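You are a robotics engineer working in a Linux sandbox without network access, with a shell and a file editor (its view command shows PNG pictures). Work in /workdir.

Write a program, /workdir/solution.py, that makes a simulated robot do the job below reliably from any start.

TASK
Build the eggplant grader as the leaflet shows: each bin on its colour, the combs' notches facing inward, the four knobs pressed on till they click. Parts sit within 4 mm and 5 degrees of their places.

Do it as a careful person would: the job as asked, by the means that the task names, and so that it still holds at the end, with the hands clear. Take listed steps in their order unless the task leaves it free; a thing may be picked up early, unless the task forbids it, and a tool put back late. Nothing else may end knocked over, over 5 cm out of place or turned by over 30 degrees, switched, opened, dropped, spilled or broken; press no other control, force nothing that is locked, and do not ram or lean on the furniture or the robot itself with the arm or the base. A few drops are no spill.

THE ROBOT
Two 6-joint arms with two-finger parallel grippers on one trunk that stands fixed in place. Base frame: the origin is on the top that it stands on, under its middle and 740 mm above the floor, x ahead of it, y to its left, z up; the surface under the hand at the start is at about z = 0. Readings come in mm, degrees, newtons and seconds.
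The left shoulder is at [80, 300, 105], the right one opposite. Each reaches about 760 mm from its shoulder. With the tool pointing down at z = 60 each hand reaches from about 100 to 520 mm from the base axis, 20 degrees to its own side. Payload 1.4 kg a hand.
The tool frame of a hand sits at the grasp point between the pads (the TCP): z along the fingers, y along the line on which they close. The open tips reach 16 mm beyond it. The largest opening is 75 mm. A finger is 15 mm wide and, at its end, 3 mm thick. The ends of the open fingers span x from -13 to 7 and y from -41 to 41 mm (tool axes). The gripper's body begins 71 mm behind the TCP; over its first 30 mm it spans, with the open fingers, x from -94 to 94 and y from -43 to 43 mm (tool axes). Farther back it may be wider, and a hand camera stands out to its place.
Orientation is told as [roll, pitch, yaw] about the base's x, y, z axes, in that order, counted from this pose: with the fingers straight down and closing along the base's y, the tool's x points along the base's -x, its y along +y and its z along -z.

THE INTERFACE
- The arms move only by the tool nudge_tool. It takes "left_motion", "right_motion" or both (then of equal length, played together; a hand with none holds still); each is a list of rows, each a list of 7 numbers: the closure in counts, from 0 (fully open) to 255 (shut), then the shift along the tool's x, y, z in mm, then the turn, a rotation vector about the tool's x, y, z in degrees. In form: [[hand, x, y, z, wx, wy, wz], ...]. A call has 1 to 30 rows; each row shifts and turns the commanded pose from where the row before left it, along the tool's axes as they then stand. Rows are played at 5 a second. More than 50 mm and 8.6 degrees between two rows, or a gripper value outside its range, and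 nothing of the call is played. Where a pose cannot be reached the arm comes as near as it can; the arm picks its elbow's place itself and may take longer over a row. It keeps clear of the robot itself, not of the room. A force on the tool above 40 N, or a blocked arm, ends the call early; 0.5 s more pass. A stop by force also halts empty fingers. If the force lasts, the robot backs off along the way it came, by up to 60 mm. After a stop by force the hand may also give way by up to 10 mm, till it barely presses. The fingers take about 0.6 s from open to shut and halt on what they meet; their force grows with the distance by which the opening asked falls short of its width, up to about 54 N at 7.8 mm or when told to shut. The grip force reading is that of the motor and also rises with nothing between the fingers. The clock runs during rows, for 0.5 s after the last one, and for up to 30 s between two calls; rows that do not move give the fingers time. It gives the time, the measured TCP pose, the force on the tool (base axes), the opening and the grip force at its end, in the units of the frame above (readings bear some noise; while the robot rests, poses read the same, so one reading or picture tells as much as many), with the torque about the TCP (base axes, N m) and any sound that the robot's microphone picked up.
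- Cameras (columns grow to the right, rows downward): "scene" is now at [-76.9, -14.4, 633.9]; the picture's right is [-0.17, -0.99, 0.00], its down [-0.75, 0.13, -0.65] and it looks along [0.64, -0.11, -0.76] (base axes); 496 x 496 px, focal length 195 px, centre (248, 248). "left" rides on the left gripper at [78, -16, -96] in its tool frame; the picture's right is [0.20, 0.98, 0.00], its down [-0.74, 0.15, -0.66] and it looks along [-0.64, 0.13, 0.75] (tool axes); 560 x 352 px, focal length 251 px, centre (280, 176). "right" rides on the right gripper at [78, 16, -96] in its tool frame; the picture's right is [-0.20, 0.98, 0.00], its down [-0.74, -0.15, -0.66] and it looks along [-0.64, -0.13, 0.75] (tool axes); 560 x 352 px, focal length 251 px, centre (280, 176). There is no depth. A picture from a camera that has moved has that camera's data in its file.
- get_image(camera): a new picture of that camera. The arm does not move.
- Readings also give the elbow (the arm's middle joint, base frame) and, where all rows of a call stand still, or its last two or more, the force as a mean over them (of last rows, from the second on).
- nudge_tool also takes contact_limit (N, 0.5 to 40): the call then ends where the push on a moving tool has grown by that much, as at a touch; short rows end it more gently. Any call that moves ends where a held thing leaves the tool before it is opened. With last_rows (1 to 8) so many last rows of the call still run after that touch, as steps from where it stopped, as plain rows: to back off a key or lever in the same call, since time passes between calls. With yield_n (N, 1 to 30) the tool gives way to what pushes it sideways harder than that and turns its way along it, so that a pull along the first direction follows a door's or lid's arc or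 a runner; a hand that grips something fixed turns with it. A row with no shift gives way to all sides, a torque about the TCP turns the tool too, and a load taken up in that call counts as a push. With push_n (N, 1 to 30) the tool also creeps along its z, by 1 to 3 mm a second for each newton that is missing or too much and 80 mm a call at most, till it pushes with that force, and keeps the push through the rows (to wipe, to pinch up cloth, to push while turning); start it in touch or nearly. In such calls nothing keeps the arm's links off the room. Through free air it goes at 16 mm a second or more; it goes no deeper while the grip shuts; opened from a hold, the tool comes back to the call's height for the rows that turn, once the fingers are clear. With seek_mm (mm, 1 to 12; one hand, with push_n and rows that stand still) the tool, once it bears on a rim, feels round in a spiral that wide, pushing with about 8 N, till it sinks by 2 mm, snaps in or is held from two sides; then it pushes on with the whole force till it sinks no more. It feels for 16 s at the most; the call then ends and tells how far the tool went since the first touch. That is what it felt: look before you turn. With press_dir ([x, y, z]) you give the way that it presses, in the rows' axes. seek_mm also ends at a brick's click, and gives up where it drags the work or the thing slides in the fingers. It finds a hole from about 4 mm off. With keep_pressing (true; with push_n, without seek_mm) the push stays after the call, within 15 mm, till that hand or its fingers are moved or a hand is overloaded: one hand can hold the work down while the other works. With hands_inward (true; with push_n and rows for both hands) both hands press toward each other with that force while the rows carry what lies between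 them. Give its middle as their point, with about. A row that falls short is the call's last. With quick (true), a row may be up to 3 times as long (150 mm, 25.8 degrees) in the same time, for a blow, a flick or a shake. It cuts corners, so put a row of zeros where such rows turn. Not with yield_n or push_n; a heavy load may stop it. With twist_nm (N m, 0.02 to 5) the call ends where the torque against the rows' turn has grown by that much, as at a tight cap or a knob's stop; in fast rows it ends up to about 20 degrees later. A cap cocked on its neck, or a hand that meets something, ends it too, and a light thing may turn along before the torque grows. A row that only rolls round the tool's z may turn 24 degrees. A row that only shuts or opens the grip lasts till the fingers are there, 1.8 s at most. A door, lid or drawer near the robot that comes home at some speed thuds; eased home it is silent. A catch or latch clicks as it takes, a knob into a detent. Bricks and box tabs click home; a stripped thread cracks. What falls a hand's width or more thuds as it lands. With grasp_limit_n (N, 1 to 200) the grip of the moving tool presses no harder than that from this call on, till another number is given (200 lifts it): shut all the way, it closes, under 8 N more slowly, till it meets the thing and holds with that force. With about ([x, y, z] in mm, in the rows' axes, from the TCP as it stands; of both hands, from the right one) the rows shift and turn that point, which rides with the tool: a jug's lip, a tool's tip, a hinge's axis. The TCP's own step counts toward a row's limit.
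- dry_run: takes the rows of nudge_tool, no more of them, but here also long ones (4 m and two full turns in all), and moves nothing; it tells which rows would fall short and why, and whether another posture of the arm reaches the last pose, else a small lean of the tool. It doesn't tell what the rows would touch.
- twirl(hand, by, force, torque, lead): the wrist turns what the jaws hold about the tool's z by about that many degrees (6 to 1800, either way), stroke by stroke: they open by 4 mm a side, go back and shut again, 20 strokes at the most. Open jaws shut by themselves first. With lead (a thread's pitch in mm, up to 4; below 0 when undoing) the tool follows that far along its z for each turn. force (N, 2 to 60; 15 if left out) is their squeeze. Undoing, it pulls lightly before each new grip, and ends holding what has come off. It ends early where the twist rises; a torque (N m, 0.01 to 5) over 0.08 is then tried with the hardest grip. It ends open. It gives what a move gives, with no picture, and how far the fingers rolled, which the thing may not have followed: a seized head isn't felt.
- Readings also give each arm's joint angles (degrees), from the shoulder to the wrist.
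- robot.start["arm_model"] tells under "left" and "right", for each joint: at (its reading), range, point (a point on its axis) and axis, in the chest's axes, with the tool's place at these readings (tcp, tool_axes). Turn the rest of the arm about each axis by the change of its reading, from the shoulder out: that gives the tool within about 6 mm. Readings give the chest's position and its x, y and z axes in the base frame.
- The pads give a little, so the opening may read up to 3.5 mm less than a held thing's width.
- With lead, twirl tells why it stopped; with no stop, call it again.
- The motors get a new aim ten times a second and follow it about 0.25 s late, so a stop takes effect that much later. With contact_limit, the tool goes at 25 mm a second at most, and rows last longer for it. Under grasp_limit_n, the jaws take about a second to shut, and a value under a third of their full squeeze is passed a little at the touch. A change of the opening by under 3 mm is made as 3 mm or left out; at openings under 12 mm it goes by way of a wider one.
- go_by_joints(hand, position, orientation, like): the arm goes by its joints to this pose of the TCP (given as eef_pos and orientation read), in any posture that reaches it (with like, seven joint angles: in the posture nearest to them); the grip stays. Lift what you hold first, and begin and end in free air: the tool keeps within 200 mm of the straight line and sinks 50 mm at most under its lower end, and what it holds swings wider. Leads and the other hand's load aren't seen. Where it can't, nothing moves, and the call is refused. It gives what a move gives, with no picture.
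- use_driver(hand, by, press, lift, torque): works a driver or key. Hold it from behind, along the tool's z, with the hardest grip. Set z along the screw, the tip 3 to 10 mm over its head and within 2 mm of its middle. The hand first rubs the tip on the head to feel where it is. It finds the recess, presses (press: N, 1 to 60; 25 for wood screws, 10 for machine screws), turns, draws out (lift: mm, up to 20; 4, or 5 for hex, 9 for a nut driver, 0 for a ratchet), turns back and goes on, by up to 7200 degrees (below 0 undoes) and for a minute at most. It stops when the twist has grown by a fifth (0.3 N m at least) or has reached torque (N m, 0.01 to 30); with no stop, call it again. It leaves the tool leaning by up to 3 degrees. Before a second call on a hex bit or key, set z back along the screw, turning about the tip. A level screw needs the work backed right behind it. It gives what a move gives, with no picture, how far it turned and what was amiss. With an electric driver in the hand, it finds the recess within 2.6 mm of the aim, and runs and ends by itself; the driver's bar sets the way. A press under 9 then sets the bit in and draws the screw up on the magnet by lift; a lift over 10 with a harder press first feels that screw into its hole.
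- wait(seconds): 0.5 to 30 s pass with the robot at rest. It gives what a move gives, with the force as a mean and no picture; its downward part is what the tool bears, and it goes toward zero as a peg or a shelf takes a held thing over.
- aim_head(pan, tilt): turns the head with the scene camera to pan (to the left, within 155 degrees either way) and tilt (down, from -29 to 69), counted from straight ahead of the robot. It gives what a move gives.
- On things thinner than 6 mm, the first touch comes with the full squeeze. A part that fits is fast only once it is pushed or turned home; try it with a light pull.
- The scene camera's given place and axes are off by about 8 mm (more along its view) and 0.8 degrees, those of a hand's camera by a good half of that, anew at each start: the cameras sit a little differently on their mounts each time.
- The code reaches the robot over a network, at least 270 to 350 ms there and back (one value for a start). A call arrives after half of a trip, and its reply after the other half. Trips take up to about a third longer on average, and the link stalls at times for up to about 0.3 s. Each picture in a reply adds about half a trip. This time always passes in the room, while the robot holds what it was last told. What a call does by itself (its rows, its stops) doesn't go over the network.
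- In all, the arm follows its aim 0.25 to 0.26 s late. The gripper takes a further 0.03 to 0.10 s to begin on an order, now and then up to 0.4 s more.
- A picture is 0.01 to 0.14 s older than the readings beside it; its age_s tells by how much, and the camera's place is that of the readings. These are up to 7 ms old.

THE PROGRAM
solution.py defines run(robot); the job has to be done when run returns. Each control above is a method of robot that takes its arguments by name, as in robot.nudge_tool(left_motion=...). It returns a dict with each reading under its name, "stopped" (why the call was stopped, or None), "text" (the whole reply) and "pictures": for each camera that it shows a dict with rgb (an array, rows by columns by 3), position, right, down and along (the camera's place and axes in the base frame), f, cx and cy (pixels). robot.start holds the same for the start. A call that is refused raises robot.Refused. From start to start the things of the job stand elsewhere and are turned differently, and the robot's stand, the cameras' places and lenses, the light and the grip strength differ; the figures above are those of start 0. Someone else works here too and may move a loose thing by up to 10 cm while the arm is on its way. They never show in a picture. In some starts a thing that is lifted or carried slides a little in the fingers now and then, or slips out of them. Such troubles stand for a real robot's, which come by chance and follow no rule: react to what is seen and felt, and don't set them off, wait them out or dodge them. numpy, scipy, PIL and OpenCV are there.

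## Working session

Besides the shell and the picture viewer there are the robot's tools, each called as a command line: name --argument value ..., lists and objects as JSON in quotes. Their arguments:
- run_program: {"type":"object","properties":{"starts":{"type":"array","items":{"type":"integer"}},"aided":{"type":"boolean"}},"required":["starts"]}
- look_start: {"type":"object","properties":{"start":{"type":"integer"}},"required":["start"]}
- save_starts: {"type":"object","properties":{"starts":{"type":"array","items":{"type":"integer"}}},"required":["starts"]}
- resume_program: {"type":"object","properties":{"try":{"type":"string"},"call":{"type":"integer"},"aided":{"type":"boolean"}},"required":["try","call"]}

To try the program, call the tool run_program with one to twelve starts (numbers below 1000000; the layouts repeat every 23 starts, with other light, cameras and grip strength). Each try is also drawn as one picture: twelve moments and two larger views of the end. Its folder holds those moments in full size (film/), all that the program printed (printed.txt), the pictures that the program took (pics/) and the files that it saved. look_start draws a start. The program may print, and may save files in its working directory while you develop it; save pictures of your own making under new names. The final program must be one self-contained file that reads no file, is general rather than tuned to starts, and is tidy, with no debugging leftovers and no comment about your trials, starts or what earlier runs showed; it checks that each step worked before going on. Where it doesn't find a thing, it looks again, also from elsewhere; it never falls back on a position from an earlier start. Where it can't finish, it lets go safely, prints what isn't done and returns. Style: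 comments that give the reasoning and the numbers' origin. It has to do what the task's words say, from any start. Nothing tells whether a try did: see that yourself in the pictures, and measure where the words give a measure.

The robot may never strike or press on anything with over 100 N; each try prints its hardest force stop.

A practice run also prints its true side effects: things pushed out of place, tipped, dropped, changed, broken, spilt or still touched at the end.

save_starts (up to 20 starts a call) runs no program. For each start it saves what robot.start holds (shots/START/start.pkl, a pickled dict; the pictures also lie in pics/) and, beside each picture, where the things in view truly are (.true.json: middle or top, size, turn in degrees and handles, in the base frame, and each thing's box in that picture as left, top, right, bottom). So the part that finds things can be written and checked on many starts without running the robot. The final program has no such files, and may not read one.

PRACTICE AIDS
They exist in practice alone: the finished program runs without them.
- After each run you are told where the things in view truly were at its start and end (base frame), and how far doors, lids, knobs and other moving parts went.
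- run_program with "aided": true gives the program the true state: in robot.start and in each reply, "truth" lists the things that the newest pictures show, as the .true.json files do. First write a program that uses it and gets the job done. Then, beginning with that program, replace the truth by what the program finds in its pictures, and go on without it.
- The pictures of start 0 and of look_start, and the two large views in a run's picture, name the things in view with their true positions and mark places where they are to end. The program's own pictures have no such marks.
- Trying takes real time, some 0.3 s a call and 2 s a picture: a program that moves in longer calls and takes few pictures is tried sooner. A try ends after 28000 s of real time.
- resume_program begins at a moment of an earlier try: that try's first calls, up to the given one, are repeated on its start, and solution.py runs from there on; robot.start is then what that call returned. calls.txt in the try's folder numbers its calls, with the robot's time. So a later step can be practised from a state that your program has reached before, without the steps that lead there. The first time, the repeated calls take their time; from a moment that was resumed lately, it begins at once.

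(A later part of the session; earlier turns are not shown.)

```bash
cd /workdir; wc -l dev/p[0-9]*.py; df -h /workdir | tail -1
```

```text
   194 dev/p10_kin.py
   175 dev/p20_shapes.py
   249 dev/p25_parts.py
   338 dev/p30_vision.py
   192 dev/p40_belief.py
   244 dev/p50_arm.py
   318 dev/p60_world.py
   101 dev/p62_fallen.py
   211 dev/p65_grips.py
   298 dev/p70_plan.py
   217 dev/p80_survey.py
   290 dev/p85_fitter.py
   169 dev/p90_job.py
  2996 total
/dev/vda        252G   38G   44G  47% /
```

```bash
cd /workdir; cat dev/p10_kin.py dev/p50_arm.py
```

```text
import re
from collections import namedtuple
from contextlib import contextmanager, suppress
from copy import copy
from functools import lru_cache, partial
from itertools import cycle

import numpy as np
import cv2
from scipy.linalg import block_diag
from scipy.ndimage import gaussian_filter1d
from scipy.optimize import linear_sum_assignment
from scipy.sparse.csgraph import dijkstra
from scipy.spatial import ConvexHull
from scipy.spatial.distance import cdist
from scipy.spatial.transform import Rotation

# ---------------------------------------------------------------------------
# Poses (4 x 4 matrices, mm) and the arms' kinematics
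# ---------------------------------------------------------------------------

DOWN = np.diag([-1.0, 1.0, -1.0])      # the tool's axes at orientation [0, 0, 0]
UP = np.array([0.0, 0.0, 1.0])
HANDS = ("left", "right")


def rot(axis, degrees):
    """Rotation matrix about "x", "y", "z" or a unit vector."""
    if isinstance(axis, str):
        axis = np.eye(3)["xyz".index(axis)]
    return turn(np.asarray(axis, float) * degrees)


def pose(p=(0, 0, 0), R=None):
    T = np.eye(4)
    T[:3, 3] = p
    if R is not None:
        T[:3, :3] = R
    return T


def flat(x, y, yaw, z=0.0):
    """Pose of a thing that stands level."""
    return pose((x, y, z), rot("z", yaw))


def inv(T):
    return pose(-T[:3, :3].T @ T[:3, 3], T[:3, :3].T)


def apply(T, points):
    return np.asarray(points, float) @ T[:3, :3].T + T[:3, 3]


def placed(T, points):
    """Points (n, 3 or more) that ride with each of the poses T (..., 4, 4), as (..., n, 3)."""
    return points[:, :3] @ np.swapaxes(T[..., :3, :3], -1, -2) + T[..., None, :3, 3]


def rotvec(R):
    """Rotation vector in degrees."""
    if np.trace(R) < 2.9:
        return np.degrees(Rotation.from_matrix(R).as_rotvec())
    v = np.array([R[2, 1] - R[1, 2], R[0, 2] - R[2, 0], R[1, 0] - R[0, 1]]) / 2      # far quicker
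    return np.degrees(v * (1 + v @ v / 6 + 0.075 * (v @ v) ** 2))


def turn(v):
    """Rotation matrix of a rotation vector in degrees."""
    return cv2.Rodrigues(np.radians(np.array(v, float)))[0]


def twist(v):
    """Pose from a shift (mm) and a rotation vector (degrees)."""
    return pose(v[:3], turn(v[3:6]))


def untwist(T):
    return np.r_[T[:3, 3], rotvec(T[:3, :3])]


def gap(A, B):
    """Distance (mm) and angle (degrees) between two poses."""
    return np.linalg.norm(A[:3, 3] - B[:3, 3]), np.linalg.norm(rotvec(A[:3, :3].T @ B[:3, :3]))


def blend(A, B, s):
    """The pose a share s of the straight way from A to B."""
    R = A[:3, :3] @ turn(s * rotvec(A[:3, :3].T @ B[:3, :3]))
    return pose(A[:3, 3] + s * (B[:3, 3] - A[:3, 3]), R)


def yaw_of(T):
    return np.degrees(np.arctan2(T[1, 0], T[0, 0]))


def wrap(a, period=360.0):
    return (a + period / 2) % period - period / 2


def unit(v):
    return v / np.maximum(np.linalg.norm(v, axis=-1, keepdims=True), 1e-12)


# Link lengths and ranges from robot.start["arm_model"].  Joint angles are kept as the right arm
# reads them; the left arm reads joints 1, 5 and 6 mirrored.
ARM_AXIS = {"left": np.array([60.0, 300.0, 0.0]), "right": np.array([60.0, -300.0, 0.0])}
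SHOULDER = (20.0, 105.0)               # out from the arm's upright axis, and height
UPPER_ARM = 264.0
FOREARM = np.hypot(245.0, 60.0)
FOREARM_KINK = np.degrees(np.arctan2(60.0, 245.0))
WRIST_DROP = 74.0                      # joint 4 to where joints 5 and 6 cross
WRIST_TO_TCP = np.array([44.0, 0.0, 166.3])
Q_LOW = np.array([-140.0, -88.0, 2.0, -88.0, 2.0, -118.0])
Q_HIGH = np.array([140.0, 118.0, 175.0, 88.0, 178.0, 118.0])


def read_joints(reading, hand):
    q = np.array(reading[hand + "_joint angles"], float)[[0, 1, 3, 4, 5, 6]]
    if hand == "left":
        q = q * [-1, 1, 1, 1, -1, -1] + [0, 0, 0, 0, 180, 0]
    return q


def turns(axis, degrees):
    """Rotation matrices about a coordinate axis (0, 1, 2) for an array of angles."""
    a = np.radians(np.asarray(degrees, float))
    R = np.zeros(a.shape + (3, 3))
    i, j = (axis + 1) % 3, (axis + 2) % 3
    R[..., axis, axis] = 1
    R[..., i, i] = R[..., j, j] = np.cos(a)
    R[..., j, i] = np.sin(a)
    R[..., i, j] = -np.sin(a)
    return R


def chain(hand, q):
    """Tool pose, a point on each joint's axis and each axis, for joint angles (..., 6)."""
    q = np.asarray(q, float)
    R1 = turns(2, q[..., 0])
    R2 = R1 @ turns(1, q[..., 1])
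    R3 = R2 @ turns(1, q[..., 2] - 90)
    R4 = R3 @ turns(1, q[..., 3] - 90)
    R5 = R4 @ turns(0, 90 - q[..., 4])
    R6 = R5 @ turns(2, -q[..., 5]) @ DOWN
    foot = ARM_AXIS[hand] + 0 * R1[..., 0]
    shoulder = foot + R1 @ np.array([SHOULDER[0], 0, SHOULDER[1]])
    elbow = shoulder + R2[..., 2] * UPPER_ARM
    wrist = elbow + R3 @ np.array([245.0, 0, 60.0])
    cross = wrist - R4[..., 2] * WRIST_DROP
    T = np.zeros(q.shape[:-1] + (4, 4))
    T[..., :3, :3] = R6
    T[..., :3, 3] = cross + R6 @ WRIST_TO_TCP
    T[..., 3, 3] = 1
    points = np.stack([foot, shoulder, elbow, wrist, cross, cross], -2)
    axes = np.stack([R1[..., 2], R1[..., 1], R1[..., 1], R1[..., 1], -R4[..., 0], -R5[..., 2]], -2)
    return T, points, axes


def fk(hand, q):
    return chain(hand, q)[0]


def ik(hand, T):
    """Joint angles (elbow up) for tool poses (..., 4, 4); NaN where the arm is too short."""
    R = T[..., :3, :3]
    cross = T[..., :3, 3] - R @ WRIST_TO_TCP - ARM_AXIS[hand]
    q1 = np.degrees(np.arctan2(cross[..., 1], cross[..., 0]))
    M = turns(2, -q1) @ R @ DOWN      # = Ry(pitch) Rx(90 - q5) Rz(-q6)
    q5 = 90 + np.degrees(np.arcsin(np.clip(M[..., 1, 2], -1, 1)))
    pitch = np.arctan2(M[..., 0, 2], M[..., 2, 2])
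    q6 = -np.degrees(np.arctan2(M[..., 1, 0], M[..., 1, 1]))
    out = np.hypot(cross[..., 0], cross[..., 1]) + WRIST_DROP * np.sin(pitch) - SHOULDER[0]
    up = cross[..., 2] + WRIST_DROP * np.cos(pitch) - SHOULDER[1]
    span = np.hypot(out, up)
    with np.errstate(invalid="ignore"):
        bend = np.arccos((span ** 2 - UPPER_ARM ** 2 - FOREARM ** 2) / (2 * UPPER_ARM * FOREARM))
    q2 = np.degrees(np.arctan2(out, up)
                    - np.arctan2(FOREARM * np.sin(bend), UPPER_ARM + FOREARM * np.cos(bend)))
    q3 = np.degrees(bend) + FOREARM_KINK
    q4 = 180 + np.degrees(pitch) - q2 - q3
    return np.stack([q1, q2, q3, q4, q5, q6], -1)


def joint_room(q):
    """Degrees left to the nearest joint stop, or to a stretched elbow; -99 if out of reach."""
    low = np.maximum(Q_LOW, [-140, -50, FOREARM_KINK + 14, -88, 20, -118])
    high = np.minimum(Q_HIGH, [140, 100, 165, 88, 160, 118])
    return np.nan_to_num(np.minimum(q - low, high - q).min(-1), nan=-99.0)


def read_pose(reading, hand):
    R = Rotation.from_euler("xyz", reading[hand + "_orientation"], degrees=True).as_matrix()
    return pose(reading[hand + "_eef_pos"], R @ DOWN)


# ---------------------------------------------------------------------------
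# An arm: where its tool truly is, and how to get it somewhere
# ---------------------------------------------------------------------------

# The true joint angles differ from the read ones (degrees; from pictures of a known board) by
JOINT_OFFSET = [2.0, 2.0, 2.0, 3.0, 2.5, 3.0]        # a fixed amount,
SAG = np.array([0, 0.06, 0.16, 0.15, 0.4, 0.4])      # this much for each N m of weight,
DRIFT = np.array([0.15, 0.15, 0.2, 0.25, 0.2, 0.25])  # a rest that changes with the posture,
PLAY = np.array([0.12, 0.03, 0.03, 0.04, 0.06, 0.08])  # and backlash, anew after each move.
LINK_MASSES = (1.4, 1.0, 0.5, 0.9)                   # kg: upper arm, forearm, wrist, hand
FRICTION_LAG = [0.2, 0.35, 0.35, 0.4, 0.3, 0.3]      # degrees that a joint trails its command
MOST_LEAD = np.array([0.5, 0.6, 0.7, 1.0, 0.8, 1.0])  # degrees that may be learnt on top of that
STIFFNESS = np.radians([80, 80, 80, 10, 10, 10])     # N m a degree, from pressing on the table
PUSH_STEP = 2.5                                      # N a row: the joints keep pace with each other
SLIP = np.array([1, 0.1, 1, 0.2, 1, 0.2])            # a held thing slides along the pads (tool axes)
PIVOT = np.array([0.2, 0.05, 0.2, 0.2, 1.5, 0.2])    # but a light touch only turns it between them


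class Mishap(Exception):
    """A step did not go as planned."""


def weight_moments(hand, q):
    """Moment of the arm's own weight about each joint (N m)."""
    T, points, axes = chain(hand, q)
    centres = [points[1:3].mean(0), points[2:4].mean(0), points[3], apply(T, (-44, 0, -110))]
    moments = np.zeros(6)
    for centre, mass, last in zip(centres, LINK_MASSES, (1, 2, 3, 5)):
        about = np.cross(centre - points, -9.81e-3 * mass * UP)
        moments[:last + 1] += (about * axes).sum(1)[:last + 1]
    return moments


class Arm:
    """Joint angles are the true ones unless they are called read."""

    def __init__(self, robot, belief, hand, on_reply):
        self.robot, self.belief, self.name, self.on_reply = robot, belief, hand, on_reply
        self.picture = Picture(robot.start["pictures"][hand])
        self.command = read_pose(robot.start, hand)
        self.command_known = False
        self.given_mount = inv(self.command) @ self.picture.camera
        self.read = read_joints(robot.start, hand)
        self.closure = 0
        self.held, self.held_width = None, 0.0
        self.offset = belief.add(JOINT_OFFSET)
        self.sag = belief.add(0.6 * SAG + 0.03)
        self.foot = belief.add([4, 4, 5, 0.8, 0.8, 0])
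        self.drift = belief.add(DRIFT)
        self.play = belief.add(PLAY)
        self.tool = belief.add([0.7, 0.7, 1.5, 0.15, 0.15, 0.15])
        self.mount = belief.add([3, 3, 6, 0.5, 0.5, 0.5])        # as the interface tells
        self.lead = np.zeros(6)                                  # what the command needs on top
        self.lag = np.array(FRICTION_LAG)
        self.lift = self.lifting = 0.0                           # upward force of the fingers: wanted, commanded
        self.note(robot.start)

    # --- where it is

    def note(self, reading):
        self._note_pose(read_pose(reading, self.name), read_joints(reading, self.name))
        self.width = reading[self.name + "_width"]
        self.force = np.array(reading[self.name + "_wrist_force"], float)

    def note_picture(self, picture):
        self.picture = picture
        self._note_pose(picture.camera @ inv(self.given_mount), self.read)

    def _note_pose(self, T, otherwise):
        read = ik(self.name, T)                                  # finer than the angles' own reading
        if np.isnan(read).any():
            read = otherwise
        moved = np.abs(read - self.read).max()
        if moved > 0.2:
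            self.belief.fade(self.drift, np.exp(-(moved / 40) ** 1.5), DRIFT)
            self.belief.fade(self.play, np.exp(-moved), PLAY)
            if self.held:
                self.held.loosen(SLIP * min(0.08 + 0.02 * moved, 0.6))
        self.read, self.moments = read, weight_moments(self.name, read)

    def error(self, x, moments):
        return x[self.offset] + x[self.drift] + x[self.play] + (SAG + x[self.sag]) * moments

    def joints(self, x=None):
        return self.read + self.error(self.belief.x if x is None else x, self.moments)

    def flange(self, x=None):
        return twist((self.belief.x if x is None else x)[self.tool])

    def root(self, x=None):
        axis = pose(ARM_AXIS[self.name])
        return axis @ twist((self.belief.x if x is None else x)[self.foot]) @ inv(axis)

    def pose(self, x=None):
        return self.root(x) @ fk(self.name, self.joints(x)) @ self.flange(x)

    def chain(self, q):
        """As chain(), with all that is known about this arm."""
        root, (T, points, axes) = self.root(), chain(self.name, q)
        return root @ T @ self.flange(), apply(root, points), axes @ root[:3, :3].T

    def lens(self, x=None):
        """The camera in the tool's axes."""
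        return self.given_mount @ twist((self.belief.x if x is None else x)[self.mount])

    def camera(self, x=None):
        return self.pose(x) @ self.lens(x)

    def used(self):
        return np.r_[self.offset, self.sag, self.foot, self.drift, self.play, self.tool, self.mount]

    def shake(self, share=1.0):
        self.belief.loosen(self.drift, share * DRIFT)

    def solve(self, T):
        return ik(self.name, inv(self.root()) @ T @ inv(self.flange()))

    def gripping(self):
        return self.width > self.held_width / 2

    def opening(self):
        return round(4 * float(self.width)) / 4

    @contextmanager
    def imagined_at(self, q):
        """For as long as this lasts, believe that the joints are at q."""
        read, self.read = self.read, self.read + q - self.joints()
        try:
            yield
        finally:
            self.read = read

    def balls(self):
        """Balls that cover the arm as it stands, in the base frame: links first, fingers last."""
        hand = hand_balls(self.name, self.opening())
        return np.r_[link_balls(*self.chain(self.joints())[1:]),
                     np.c_[apply(self.pose(), hand[:, :3]), hand[:, 3]]]

    # --- moving

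    def _send(self, rows, **options):
        """Play rows; false if they were cut short, when the command is where the tool stopped."""
        for first in range(0, len(rows), 30):
            reply = self.robot.nudge_tool(**{self.name + "_motion": rows[first:first + 30]}, **options)
            self.on_reply(reply)
            cut_short = reply["stopped"] or "out of reach" in reply["text"]
            if cut_short:
                self.command, self.command_known = read_pose(reply, self.name), False
            if self.held and not self.gripping():
                raise Mishap(f"the {self.held.name} slipped out")
            if cut_short:
                return False
        return True

    def _row(self, step=np.eye(4)):
        return [self.closure] + untwist(step).tolist()

    def _giving(self, q):
        """Degrees by which the joints give under the force of the fingers."""
        T, points, axes = chain(self.name, q)
        return (np.cross(apply(T, PINCH * UP) - points, self.lifting * UP) * axes).sum(1) / 1000 / STIFFNESS

    def _follow(self, path, **options):
        """Lead the joints along a path, ahead of it by what friction and load hold them back."""
        rows, before = [], self.joints()
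        for q in path:
            read = q - self.error(self.belief.x, weight_moments(self.name, q))
            way = np.tanh((q - before) / 0.1)
            before = np.clip(before, q - 0.5, q + 0.5)
            self.lifting += np.clip(self.lift - self.lifting, -PUSH_STEP, PUSH_STEP)
            start, self.command = self.command, fk(self.name, read + self.lead + self.lag * way + self._giving(q))
            shift, angle = gap(start, self.command)
            count = int(max(shift / 45, angle / 8)) + 1          # a row may have 50 mm and 8.6 degrees
            poses = [blend(start, self.command, k / count) for k in range(count + 1)]
            rows += [self._row(inv(a) @ b) for a, b in zip(poses, poses[1:])]
        return self._send(rows + [self._row()] * 2, **options), read - self.read, way

    def _learn(self, short, way):
        """Free joints need under a degree.  If they seem to need more, the command is not what it is taken for:
        steps add up their rounding, and the robot cuts small ones short near its body without a word."""
        self.command_known &= np.abs(short).max() < 1.5 and (np.abs(self.lead + 0.45 * short) < MOST_LEAD).all()
        short = np.clip(short, -1, 1)
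        self.lead = np.clip(self.lead + 0.45 * short, -MOST_LEAD, MOST_LEAD)
        self.lag = np.clip(self.lag + 0.1 * short * way, 0.1, 0.5)

    def _fix_command(self):
        """Rows are steps from the command, so it has to be known; go_by_joints sets it outright."""
        T = fk(self.name, self.read + self._giving(self.read))
        angles = Rotation.from_matrix(T[:3, :3] @ DOWN).as_euler("xyz", degrees=True)
        with suppress(self.robot.Refused):
            self.on_reply(self.robot.go_by_joints(hand=self.name, position=T[:3, 3].tolist(), orientation=angles.tolist()))
            self.command, self.command_known, self.lead = T, True, np.zeros(6)

    def run_through(self, corners):
        """Go along straight lines in joint space, through free air.  False if it does not get there."""
        if not self.command_known:
            self._fix_command()
        path, start = [], self.joints()
        for end in corners:
            # Gently off and gently to rest, so that the arm doesn't cut corners or shake its load
            count = int(np.ceil(1.4 * max(sweep(self.name, start, end) / 36, np.abs(end - start).max() / 7)))
            shares = 0.5 - 0.5 * np.cos(np.pi * np.arange(1, count + 2) / (count + 1))
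            path += [start + s * (end - start) for s in shares]
            start = end
        done, short, way = self._follow(path)
        if done:
            self._learn(short, way)
        return done and np.abs(short).max() < 2

    def go(self, T, step=10.0, free=True, **options):
        """Take the tool straight to T, by step mm a row.  Unless free, it may be held back."""
        start = self.pose()
        shift, angle = gap(start, T)
        count = int(max(shift / step, angle * 4 / step, abs(self.lift - self.lifting) / PUSH_STEP)) + 1
        path = self.solve(np.array([blend(start, T, k / count) for k in range(1, count + 1)]))
        if joint_room(path).min() < -3:
            return False
        done, short, way = self._follow(path, **options)
        if done and free:
            self._learn(short, way)
        return done

    def settle(self, T, within, tries=4):
        """Go to T, and again while friction leaves the tool farther off than within.  Gives how far (mm)."""
        for _ in range(tries):
            done = self.go(T)
            shift, angle = gap(self.pose(), T)
            if not done or max(shift, 1.5 * angle) < within:
                break
        return shift

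    def open_to(self, opening):
        closure = int(round(255 * (1 - opening / FULL_OPENING)))
        if closure != self.closure:
            self.closure = closure
            self._send([self._row()] * 3)


def sweep(hand, a, b):
    """About how far the tool, or what it holds, goes between two sets of joint angles (mm)."""
    T = fk(hand, np.linspace(a, b, 6))
    return sum(shift + 1.5 * angle for shift, angle in map(gap, T, T[1:]))
```

```bash
cd /workdir; cat dev/p70_plan.py
```

```text
# ---------------------------------------------------------------------------
# Planning: keeping clear, routes, views and grasps
# ---------------------------------------------------------------------------

FREE_AREA = ((-330, 640), (-570, 480))     # clear of the walls; so is the table around things that lie beyond
TRAVEL_GAP = 15.0                          # mm: more than a moving arm strays from its path
REST = np.array([0.0, -33.0, 104.0, 63.0, 90.0, 0.0])      # the hand drawn in, 260 mm up
JOINT_WEIGHT = np.array([7.0, 7.0, 6.0, 3.5, 3.5, 2.0])    # about the mm that a degree moves the hand

Move = namedtuple("Move", "cost arm grasp alike seat")


class Planner:
    def __init__(self, world):
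        self.world, self.random = world, world.random
        self.area = np.array(FREE_AREA, float).T

    def clearance(self, arm, q, *args, **options):
        return self.gaps(arm, q, *args, **options).min(1)

    def gaps(self, arm, q, opening=None, ignore=(), floor=0.0, others=None):
        """For joint angles (n, 6): how far the arm and its load are from each obstacle, up to 30 mm.

        others: the balls of the other arm, if not as it stands.
        """
        world, q = self.world, np.reshape(q, (-1, 6))
        if len(q) > 200:
            return np.concatenate([self.gaps(arm, part, opening, ignore, floor, others)
                                   for part in np.array_split(q, len(q) // 200 + 1)])
        hand = hand_balls(arm.name, opening or arm.opening())
        if arm.held and arm.held not in ignore:
            load = apply(arm.held.relative(), arm.held.grips.outline)
            hand = np.r_[hand, np.c_[load, np.zeros(len(load))]]
        T, points, axes = arm.chain(q)
        links, in_hand = link_balls(points, axes), placed(T, hand)
        centres = np.concatenate([links[:, 2:, :3], in_hand], 1)
        radii = np.r_[link_balls(*chain(arm.name, REST)[1:])[2:, 3] + 8, hand[:, 3] + 4 * (hand[:, 3] > 0)]
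        bodies = [(t.shape, t.pose()) for t in world.known() if t.parent is not arm and t not in ignore]
        hulls = [apply(T, shape.hull()) for shape, T in bodies]
        for t in world.known():
            if t.confirmed and not t.parent and t.name != "leaflet":
                corners = apply(t.pose(), t.shape.hull())[:, :2]
                self.area = [np.minimum(self.area[0], corners.min(0) - 65), np.maximum(self.area[1], corners.max(0) + 65)]
        inside = np.minimum(centres[..., :2] - self.area[0], self.area[1] - centres[..., :2]).min(-1)
        drawn_in = np.linalg.norm(centres[..., :2] - ARM_AXIS[arm.name][:2], axis=2) < 260
        inside[drawn_in & (centres[..., 2] > 220)] = 99.0                  # where the arm swings at rest
        above = centres[..., 2] - floor * (np.arange(len(radii)) > 2)      # the upper arm cannot rise
        gaps = [(above - radii).min(1), (inside - radii).min(1)]
        for (shape, T), hull in zip(bodies, hulls):
            low, high = hull.min(0), hull.max(0)
            near = np.nonzero(centres[..., 2] - radii < high[2] + 30)
            some, reach = centres[near], radii[near[1]] + 30
            rows = ((some[:, :2] > low[:2] - reach[:, None]) & (some[:, :2] < high[:2] + reach[:, None])).all(1)
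            gaps.append(np.full(len(q), 30.0))
            np.minimum.at(gaps[-1], near[0][rows], shape.distance(apply(inv(T), some[rows]), reach[rows]) - reach[rows] + 30)
        own = np.linalg.norm(in_hand[:, ::3, None] - links[:, None, :6, :3], axis=3) - hand[::3, 3, None] - links[:, None, :6, 3]
        body = np.minimum(own.min((1, 2), initial=99) - 5, (world.stand.distance(centres, radii + 55) - radii).min(1))
        # The robot keeps clear of itself by a coarser model, which begins to refuse poses some 20 mm out.
        body = np.maximum(body - 20, np.minimum(body, 2 + body / 10))
        others = world.other(arm).balls() if others is None else others
        others = others[(others[:, 3] > 0) | (np.arange(len(others)) % 4 == 0)]
        rows = (radii > 0) | (np.arange(len(radii)) % 4 == 0)
        apart = cdist(centres[:, rows].reshape(-1, 3), others[:, :3]) - others[:, 3]
        apart = apart.min(1).reshape(len(q), rows.sum()) - radii[rows]
        return np.minimum(np.stack(gaps + [body, apart.min(1) - 10], 1), 30.0)

    # --- routes

    def route(self, arm, goal, floor):
        """Corners of a path in joint space that keeps clear, or None.  It may begin and end in a tight spot."""
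        start = arm.joints()
        ends = fk(arm.name, [start, goal])[:, :3, 3]
        tight = np.minimum(self.gaps(arm, [start, goal], floor=floor) - 2, TRAVEL_GAP / 2)
        if self.clearance(arm, goal, floor=-10) < 0:
            return None

        def free(q):
            far = cdist(fk(arm.name, q)[:, :3, 3], ends)
            return self.gaps(arm, q, floor=floor) >= np.minimum(TRAVEL_GAP, (tight + 0.2 * far[..., None]).min(1))

        def passable(a, b):
            q = np.linspace(a, b, int(sweep(arm.name, a, b) / 9) + 3)
            return free(q[2::5]).all() and free(q).all()

        if passable(start, goal):
            return [goal]
        for count, width in ((60, 1.0), (250, 2.0)):
            nodes = start + self.random.uniform(-0.4, 1.4, (count, 1)).clip(0, 1) * (goal - start)
            nodes[:, 1:4] += self.random.uniform(0, 0.9, (count, 1)) * (REST - nodes)[:, 1:4]
            nodes += width * self.random.normal(size=(count, 6)) * [4, 4, 4, 6, 6, 8]
            nodes = nodes[joint_room(nodes) > 2]
            nodes = np.r_[[start, goal], nodes[self.clearance(arm, nodes, floor=floor) > TRAVEL_GAP + 5]]
            lengths = cdist(nodes * JOINT_WEIGHT, nodes * JOINT_WEIGHT) + 60
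            lengths[0, 1] = lengths[1, 0] = np.inf
            checked = set()
            for _ in range(count):                 # only the edges of the shortest path so far are checked
                before, path = dijkstra(lengths, indices=0, return_predecessors=True)[1], [1]
                while before[path[0]] >= 0:
                    path.insert(0, before[path[0]])
                if len(path) == 1:
                    break
                for a, b in zip(path, path[1:]):
                    if (a, b) not in checked and not passable(nodes[a], nodes[b]):
                        lengths[a, b] = lengths[b, a] = np.inf
                        break
                    checked.add((a, b))
                else:
                    return list(nodes[path[1:]])
        return None

    def way_out(self, arm, T, least):
        """The tool pose straight above T, by least or more, from which the arm can best travel."""
        heights = least + np.arange(0, 90, 10.0)
        q = arm.solve(np.array([raised(T, height) for height in heights]))
        count = max(int(np.cumprod(joint_room(q) > 1).sum()), 1)
        room = self.clearance(arm, np.nan_to_num(q[:count]))
        return raised(T, heights[np.argmax(np.minimum(room, TRAVEL_GAP + 3) - 0.02 * heights[:count])])

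    # --- views

    def _clear_ones(self, arm, q, **options):
        q = q[(joint_room(q) > 4) & (np.abs(q[:, 0]) < 100)]
        return q[self.clearance(arm, q, **options) >= TRAVEL_GAP + 5] if len(q) else q

    def views(self, arm, target, distances, unlike=(), **options):
        """Joint angles, in the clear, at which the target lies in the picture's free half, beyond the fingers.

        unlike: places of cameras from which these have to be well apart, as seen from the target.
        """
        count, picture = 5000, arm.picture
        pixels = self.random.uniform([picture.centre[0] - 110, 50], [picture.centre[0] + 110, 130], (count, 2))
        cameras = np.tile(np.eye(4), (count, 1, 1))
        cameras[:, :3, :3] = Rotation.from_quat(self.random.normal(size=(count, 4))).as_matrix()
        sight = np.einsum("nij,nj->ni", cameras[:, :3, :3], unit(picture.rays(pixels)))
        cameras[:, :3, 3] = target - sight * self.random.uniform(*distances, (count, 1))
        new = (sight @ unit(target - np.reshape(unlike, (-1, 3))).T < np.cos(np.radians(32))).all(1)
        return self._clear_ones(arm, arm.solve(cameras[new & (sight[:, 2] < -0.1)] @ inv(arm.lens())), **options)

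    def blur(self, eye, thing, ends):
        """For each (point, other thing): how unsure a picture leaves the point's place on the other (3 x 3)."""
        world = self.world
        outline = world.outline(eye, [thing] + list({other for _, other in ends if other}))
        known = np.diag(spread(4, 4, 3, 3) ** -2)
        well_inside = eye.picture.inside(outline.pixels, 25)      # the view will not be just as planned

        def unsure(what, frame):
            rows = (outline.body == world.numbers([what])[0]) & well_inside
            return np.linalg.inv(outline.information(rows, frame) + known)[:3, :3]

        frames = [inv(eye.camera()) @ pose(apply(thing.pose(), point)) for point, _ in ends]
        return np.array([unsure(thing, frame) + (unsure(other, frame) if other else 0)
                         for frame, (_, other) in zip(frames, ends)])

    def best_views(self, arm, targets, distances, thing, ends, besides=None, unlike=(), **options):
        """Views of these targets; first those that add most to what the camera besides shows of the ends."""
        given = np.linalg.inv(self.blur(besides, thing, ends)) if besides else 0

        def rated(q):
            with arm.imagined_at(q):
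                unsure = np.linalg.inv(np.linalg.inv(self.blur(arm, thing, ends)) + given)
            way = np.linalg.norm((q - arm.joints()) * JOINT_WEIGHT)
            return np.einsum("nii,i->", unsure, [1, 1, 0.4]) * (1 + way / 1500), tuple(q)

        views = np.concatenate([self.views(arm, target, distances, unlike, **options) for target in targets])
        best = sorted(map(rated, self.random.permutation(views)[:50 if besides else 30]))
        for width in (5.0, 3.0) if besides and best else ():
            near = np.repeat([q for _, q in best[:3]], 20, axis=0) + self.random.normal(0, width, (20 * len(best[:3]), 6))
            best = sorted(best + list(map(rated, self.random.permutation(self._clear_ones(arm, near, **options))[:18])))
        return [np.array(q) for _, q in best]

    # --- grasps

    def _strain(self, arm, tools, lift):
        """A cost for working at these tool poses, by the nearness of joint stops; infinite if out of reach.

        The fingers have to point downward, and one that lies under the part is a last resort.
        """
        room = np.min([joint_room(arm.solve(T)) for T in (tools, backed(tools), raised(tools, lift))], 0)
        costs = 2 * ramp(room, 18, 3) ** 2 + 12 * (np.abs(tools[:, 2, 1]) > 0.75)
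        return np.where((room > 3) & (tools[:, 2, 2] < -0.48), costs, np.inf)

    def _crowding(self, arm, tools, part, opening, failures=()):
        """A cost for the nearness of other things to the hand, at these poses and on the way there.

        Each time that no Move was found, the fingers may crowd the neighbours more.
        """
        least = max(2.0 - 2 * failures.count(None), -4.0)
        q = arm.solve(np.array([backed(tools, back) for back in (0, 20, BACK_OFF)]))
        with self.world.other(arm).imagined_at(REST):
            others = self.world.other(arm).balls()[:3]
        room = self.clearance(arm, q, opening, [part], floor=-8, others=others).reshape(3, -1).min(0)
        balls = hand_balls(arm.name, opening)
        lowest = (placed(tools, balls)[..., 2] - 1.2 * balls[:, 3]).min(1)
        return np.where((room > least) & (lowest > 0.5), 2 * ramp(room, 9, 2) + 3 * np.maximum(2 - room, 0), np.inf)

    def _taking(self, arm, part, T):
        """Costs of the grasps for a part at T, the things around left aside."""
        return part.grips.costs + self._strain(arm, T @ part.grips.poses, 35)

    def _costs(self, arm, part, taking, seat):
        """Costs [alike, grasp] of putting a part into a seat, added to those of taking it."""
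        there = seat.pose() @ part.grips.alike[:, None] @ part.grips.poses
        # A rod that was taken from one side and is put down from the other has its fingers askew.
        costs = taking + (there[..., 2, 1] / 0.6) ** 2
        costs[np.isfinite(costs)] += self._strain(arm, there[np.isfinite(costs)], seat.lift)
        return costs

    def ease(self, part, T, seat):
        return min(self._costs(arm, part, self._taking(arm, part, T), seat).min() for arm in self.world.arms)

    def direct(self, part, T, seat, failures=()):
        """The cheapest Move that takes a part from T to a seat in one grasp, or None.  It avoids grasps that have failed."""
        grips, moves = part.grips, []
        for arm in self.world.arms:
            costs = self._costs(arm, part, self._taking(arm, part, T), seat)
            for grasp in (failed.grasp for failed in failures if failed and failed.arm is arm):
                costs += 3 * np.exp(-np.linalg.norm(grips.poses[:, :3, :3] - grasp[:3, :3], axis=(1, 2)) ** 2 / 0.2)
            usable = np.argsort(costs.min(0))[:min(np.isfinite(costs.min(0)).sum(), 250)]
            if not len(usable):
                continue
            costs = costs[:, usable] + self._crowding(arm, T @ grips.poses[usable], part, grips.wide, failures)
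            best = np.argsort(costs, axis=None)[:min(np.isfinite(costs).sum(), 250)]
            if not len(best):
                continue
            alike, grasp = np.unravel_index(best, costs.shape)
            there = seat.pose() @ grips.alike[alike] @ grips.poses[usable[grasp]]
            total = costs[alike, grasp] + self._crowding(arm, there, part, grips.loose)
            k = total.argmin()
            if np.isfinite(total[k]):
                moves.append(Move(total[k], arm, grips.poses[usable[grasp[k]]], grips.alike[alike[k]], seat))
        return min(moves, key=lambda move: move.cost, default=None)

    def free_spots(self, part, count):
        """Seats for a part on the table, with room around."""
        world, height = self.world, -part.shape.low[2]
        spots = np.array([flat(*v, height) for v in self.random.uniform([110, -480, 0], [540, 380, 360], (count, 3))])
        points = placed(spots, part.grips.outline)
        room = np.min([shape.distance(apply(inv(T), points), 40).min(1) for shape, T in
                       [(t.shape, t.pose()) for t in world.known() if t is not part] + [(world.stand, np.eye(4))]], 0)
        room = np.minimum(room, (np.array(FREE_AREA)[:, 1] - 30 - points[..., :2]).min((1, 2)))
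        return [Seat([part], None, T, 0.0, [((0, 0, 0), None)], (12.0, 12.0))
                for T in spots[(room > 25) & (points[..., 0].min(1) > 40)]]

    def put_down_spot(self, arm):
        """The nearest good Seat on the table for what the arm holds, or None.  It need not be upright there."""
        part, spots, costs = arm.held, [], []
        grasp, balls = inv(part.relative()), hand_balls(arm.name, part.grips.loose)
        for spot in self.free_spots(part, 1500):
            tilt = self.random.choice([0, 25, 60, 90, 120]) if part.topples else 0
            drop = max(1.5 - placed(spot.tilted(tilt, 0).T @ grasp, balls)[:, 2].min(), 0)      # the hand may reach below it
            spots.append(spot.tilted(tilt, drop))
            costs.append(tilt / 45 + drop / 3)
        tools = np.reshape([spot.T for spot in spots], (-1, 4, 4)) @ grasp
        costs = costs + self._strain(arm, tools, 35) + np.linalg.norm(tools[:, :3, 3] - arm.pose()[:3, 3], axis=1) / 200
        return next((spots[k] for k in np.argsort(costs)[:60] if np.isfinite(costs[k])
                     and np.isfinite(self._crowding(arm, tools[[k]], part, part.grips.loose))), None)

    def tip(self, part):
        """A Move that rolls a toppled part past its point of balance (45 degrees) and lets it fall on its foot,
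        or else one that lays it on its side where that can be done.  The hand leans by 75 degrees at the most."""
        T, options, takings = part.pose(), [], {}
        for arm in self.world.arms:
            costs = takings[arm] = self._taking(arm, part, T)
            tools = T @ part.grips.poses[np.isfinite(costs)]
            if len(tools):
                costs[np.isfinite(costs)] += self._crowding(arm, tools, part, part.grips.wide, part.failures)
        for spot in self.free_spots(part, 8000 // len(part.grips.alike)):
            tilt, drop = self.random.uniform([10, 1], [36, 10])
            tipped, laid = spot.tilted(tilt, drop), spot.tilted(90 + (T[2, 2] < -0.7) * tilt, drop / 2)
            for seat, later in ((tipped, 0), (laid, 6 + self.ease(part, spot.tilted(90, 0).T, tipped))):
                now = min(self._costs(arm, part, taking, seat).min() for arm, taking in takings.items())
                options.append((now + later + tilt / 15 + drop / 3, seat))
        options.sort(key=lambda pair: pair[0])
        moves = (self.direct(part, T, seat, part.failures) for cost, seat in options[:200] if np.isfinite(cost))
        return next(filter(None, moves), None)

    def move(self, part, seat):
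        """The next Move toward a seat: there, or to a spot on the table from which it can be taken anew."""
        if part.toppled():
            return self.tip(part)
        T = part.pose()
        best = self.direct(part, T, seat, part.failures)
        if best and best.cost < 6:
            return best

        def promise(spot):
            return self.ease(part, T, spot) + self.ease(part, spot.pose(), seat)

        spots = self.free_spots(part, 3000 if len(part.grips.alike) < 3 else 100)
        for hope, k in sorted((promise(spot), k) for k, spot in enumerate(spots))[:12]:
            if best and hope + 4 > best.cost:
                break
            first, second = self.direct(part, T, spots[k], part.failures), self.direct(part, spots[k].pose(), seat)
            if first and second and (not best or first.cost + second.cost + 4 < best.cost):
                best = first._replace(cost=first.cost + second.cost + 4)
        return best
```

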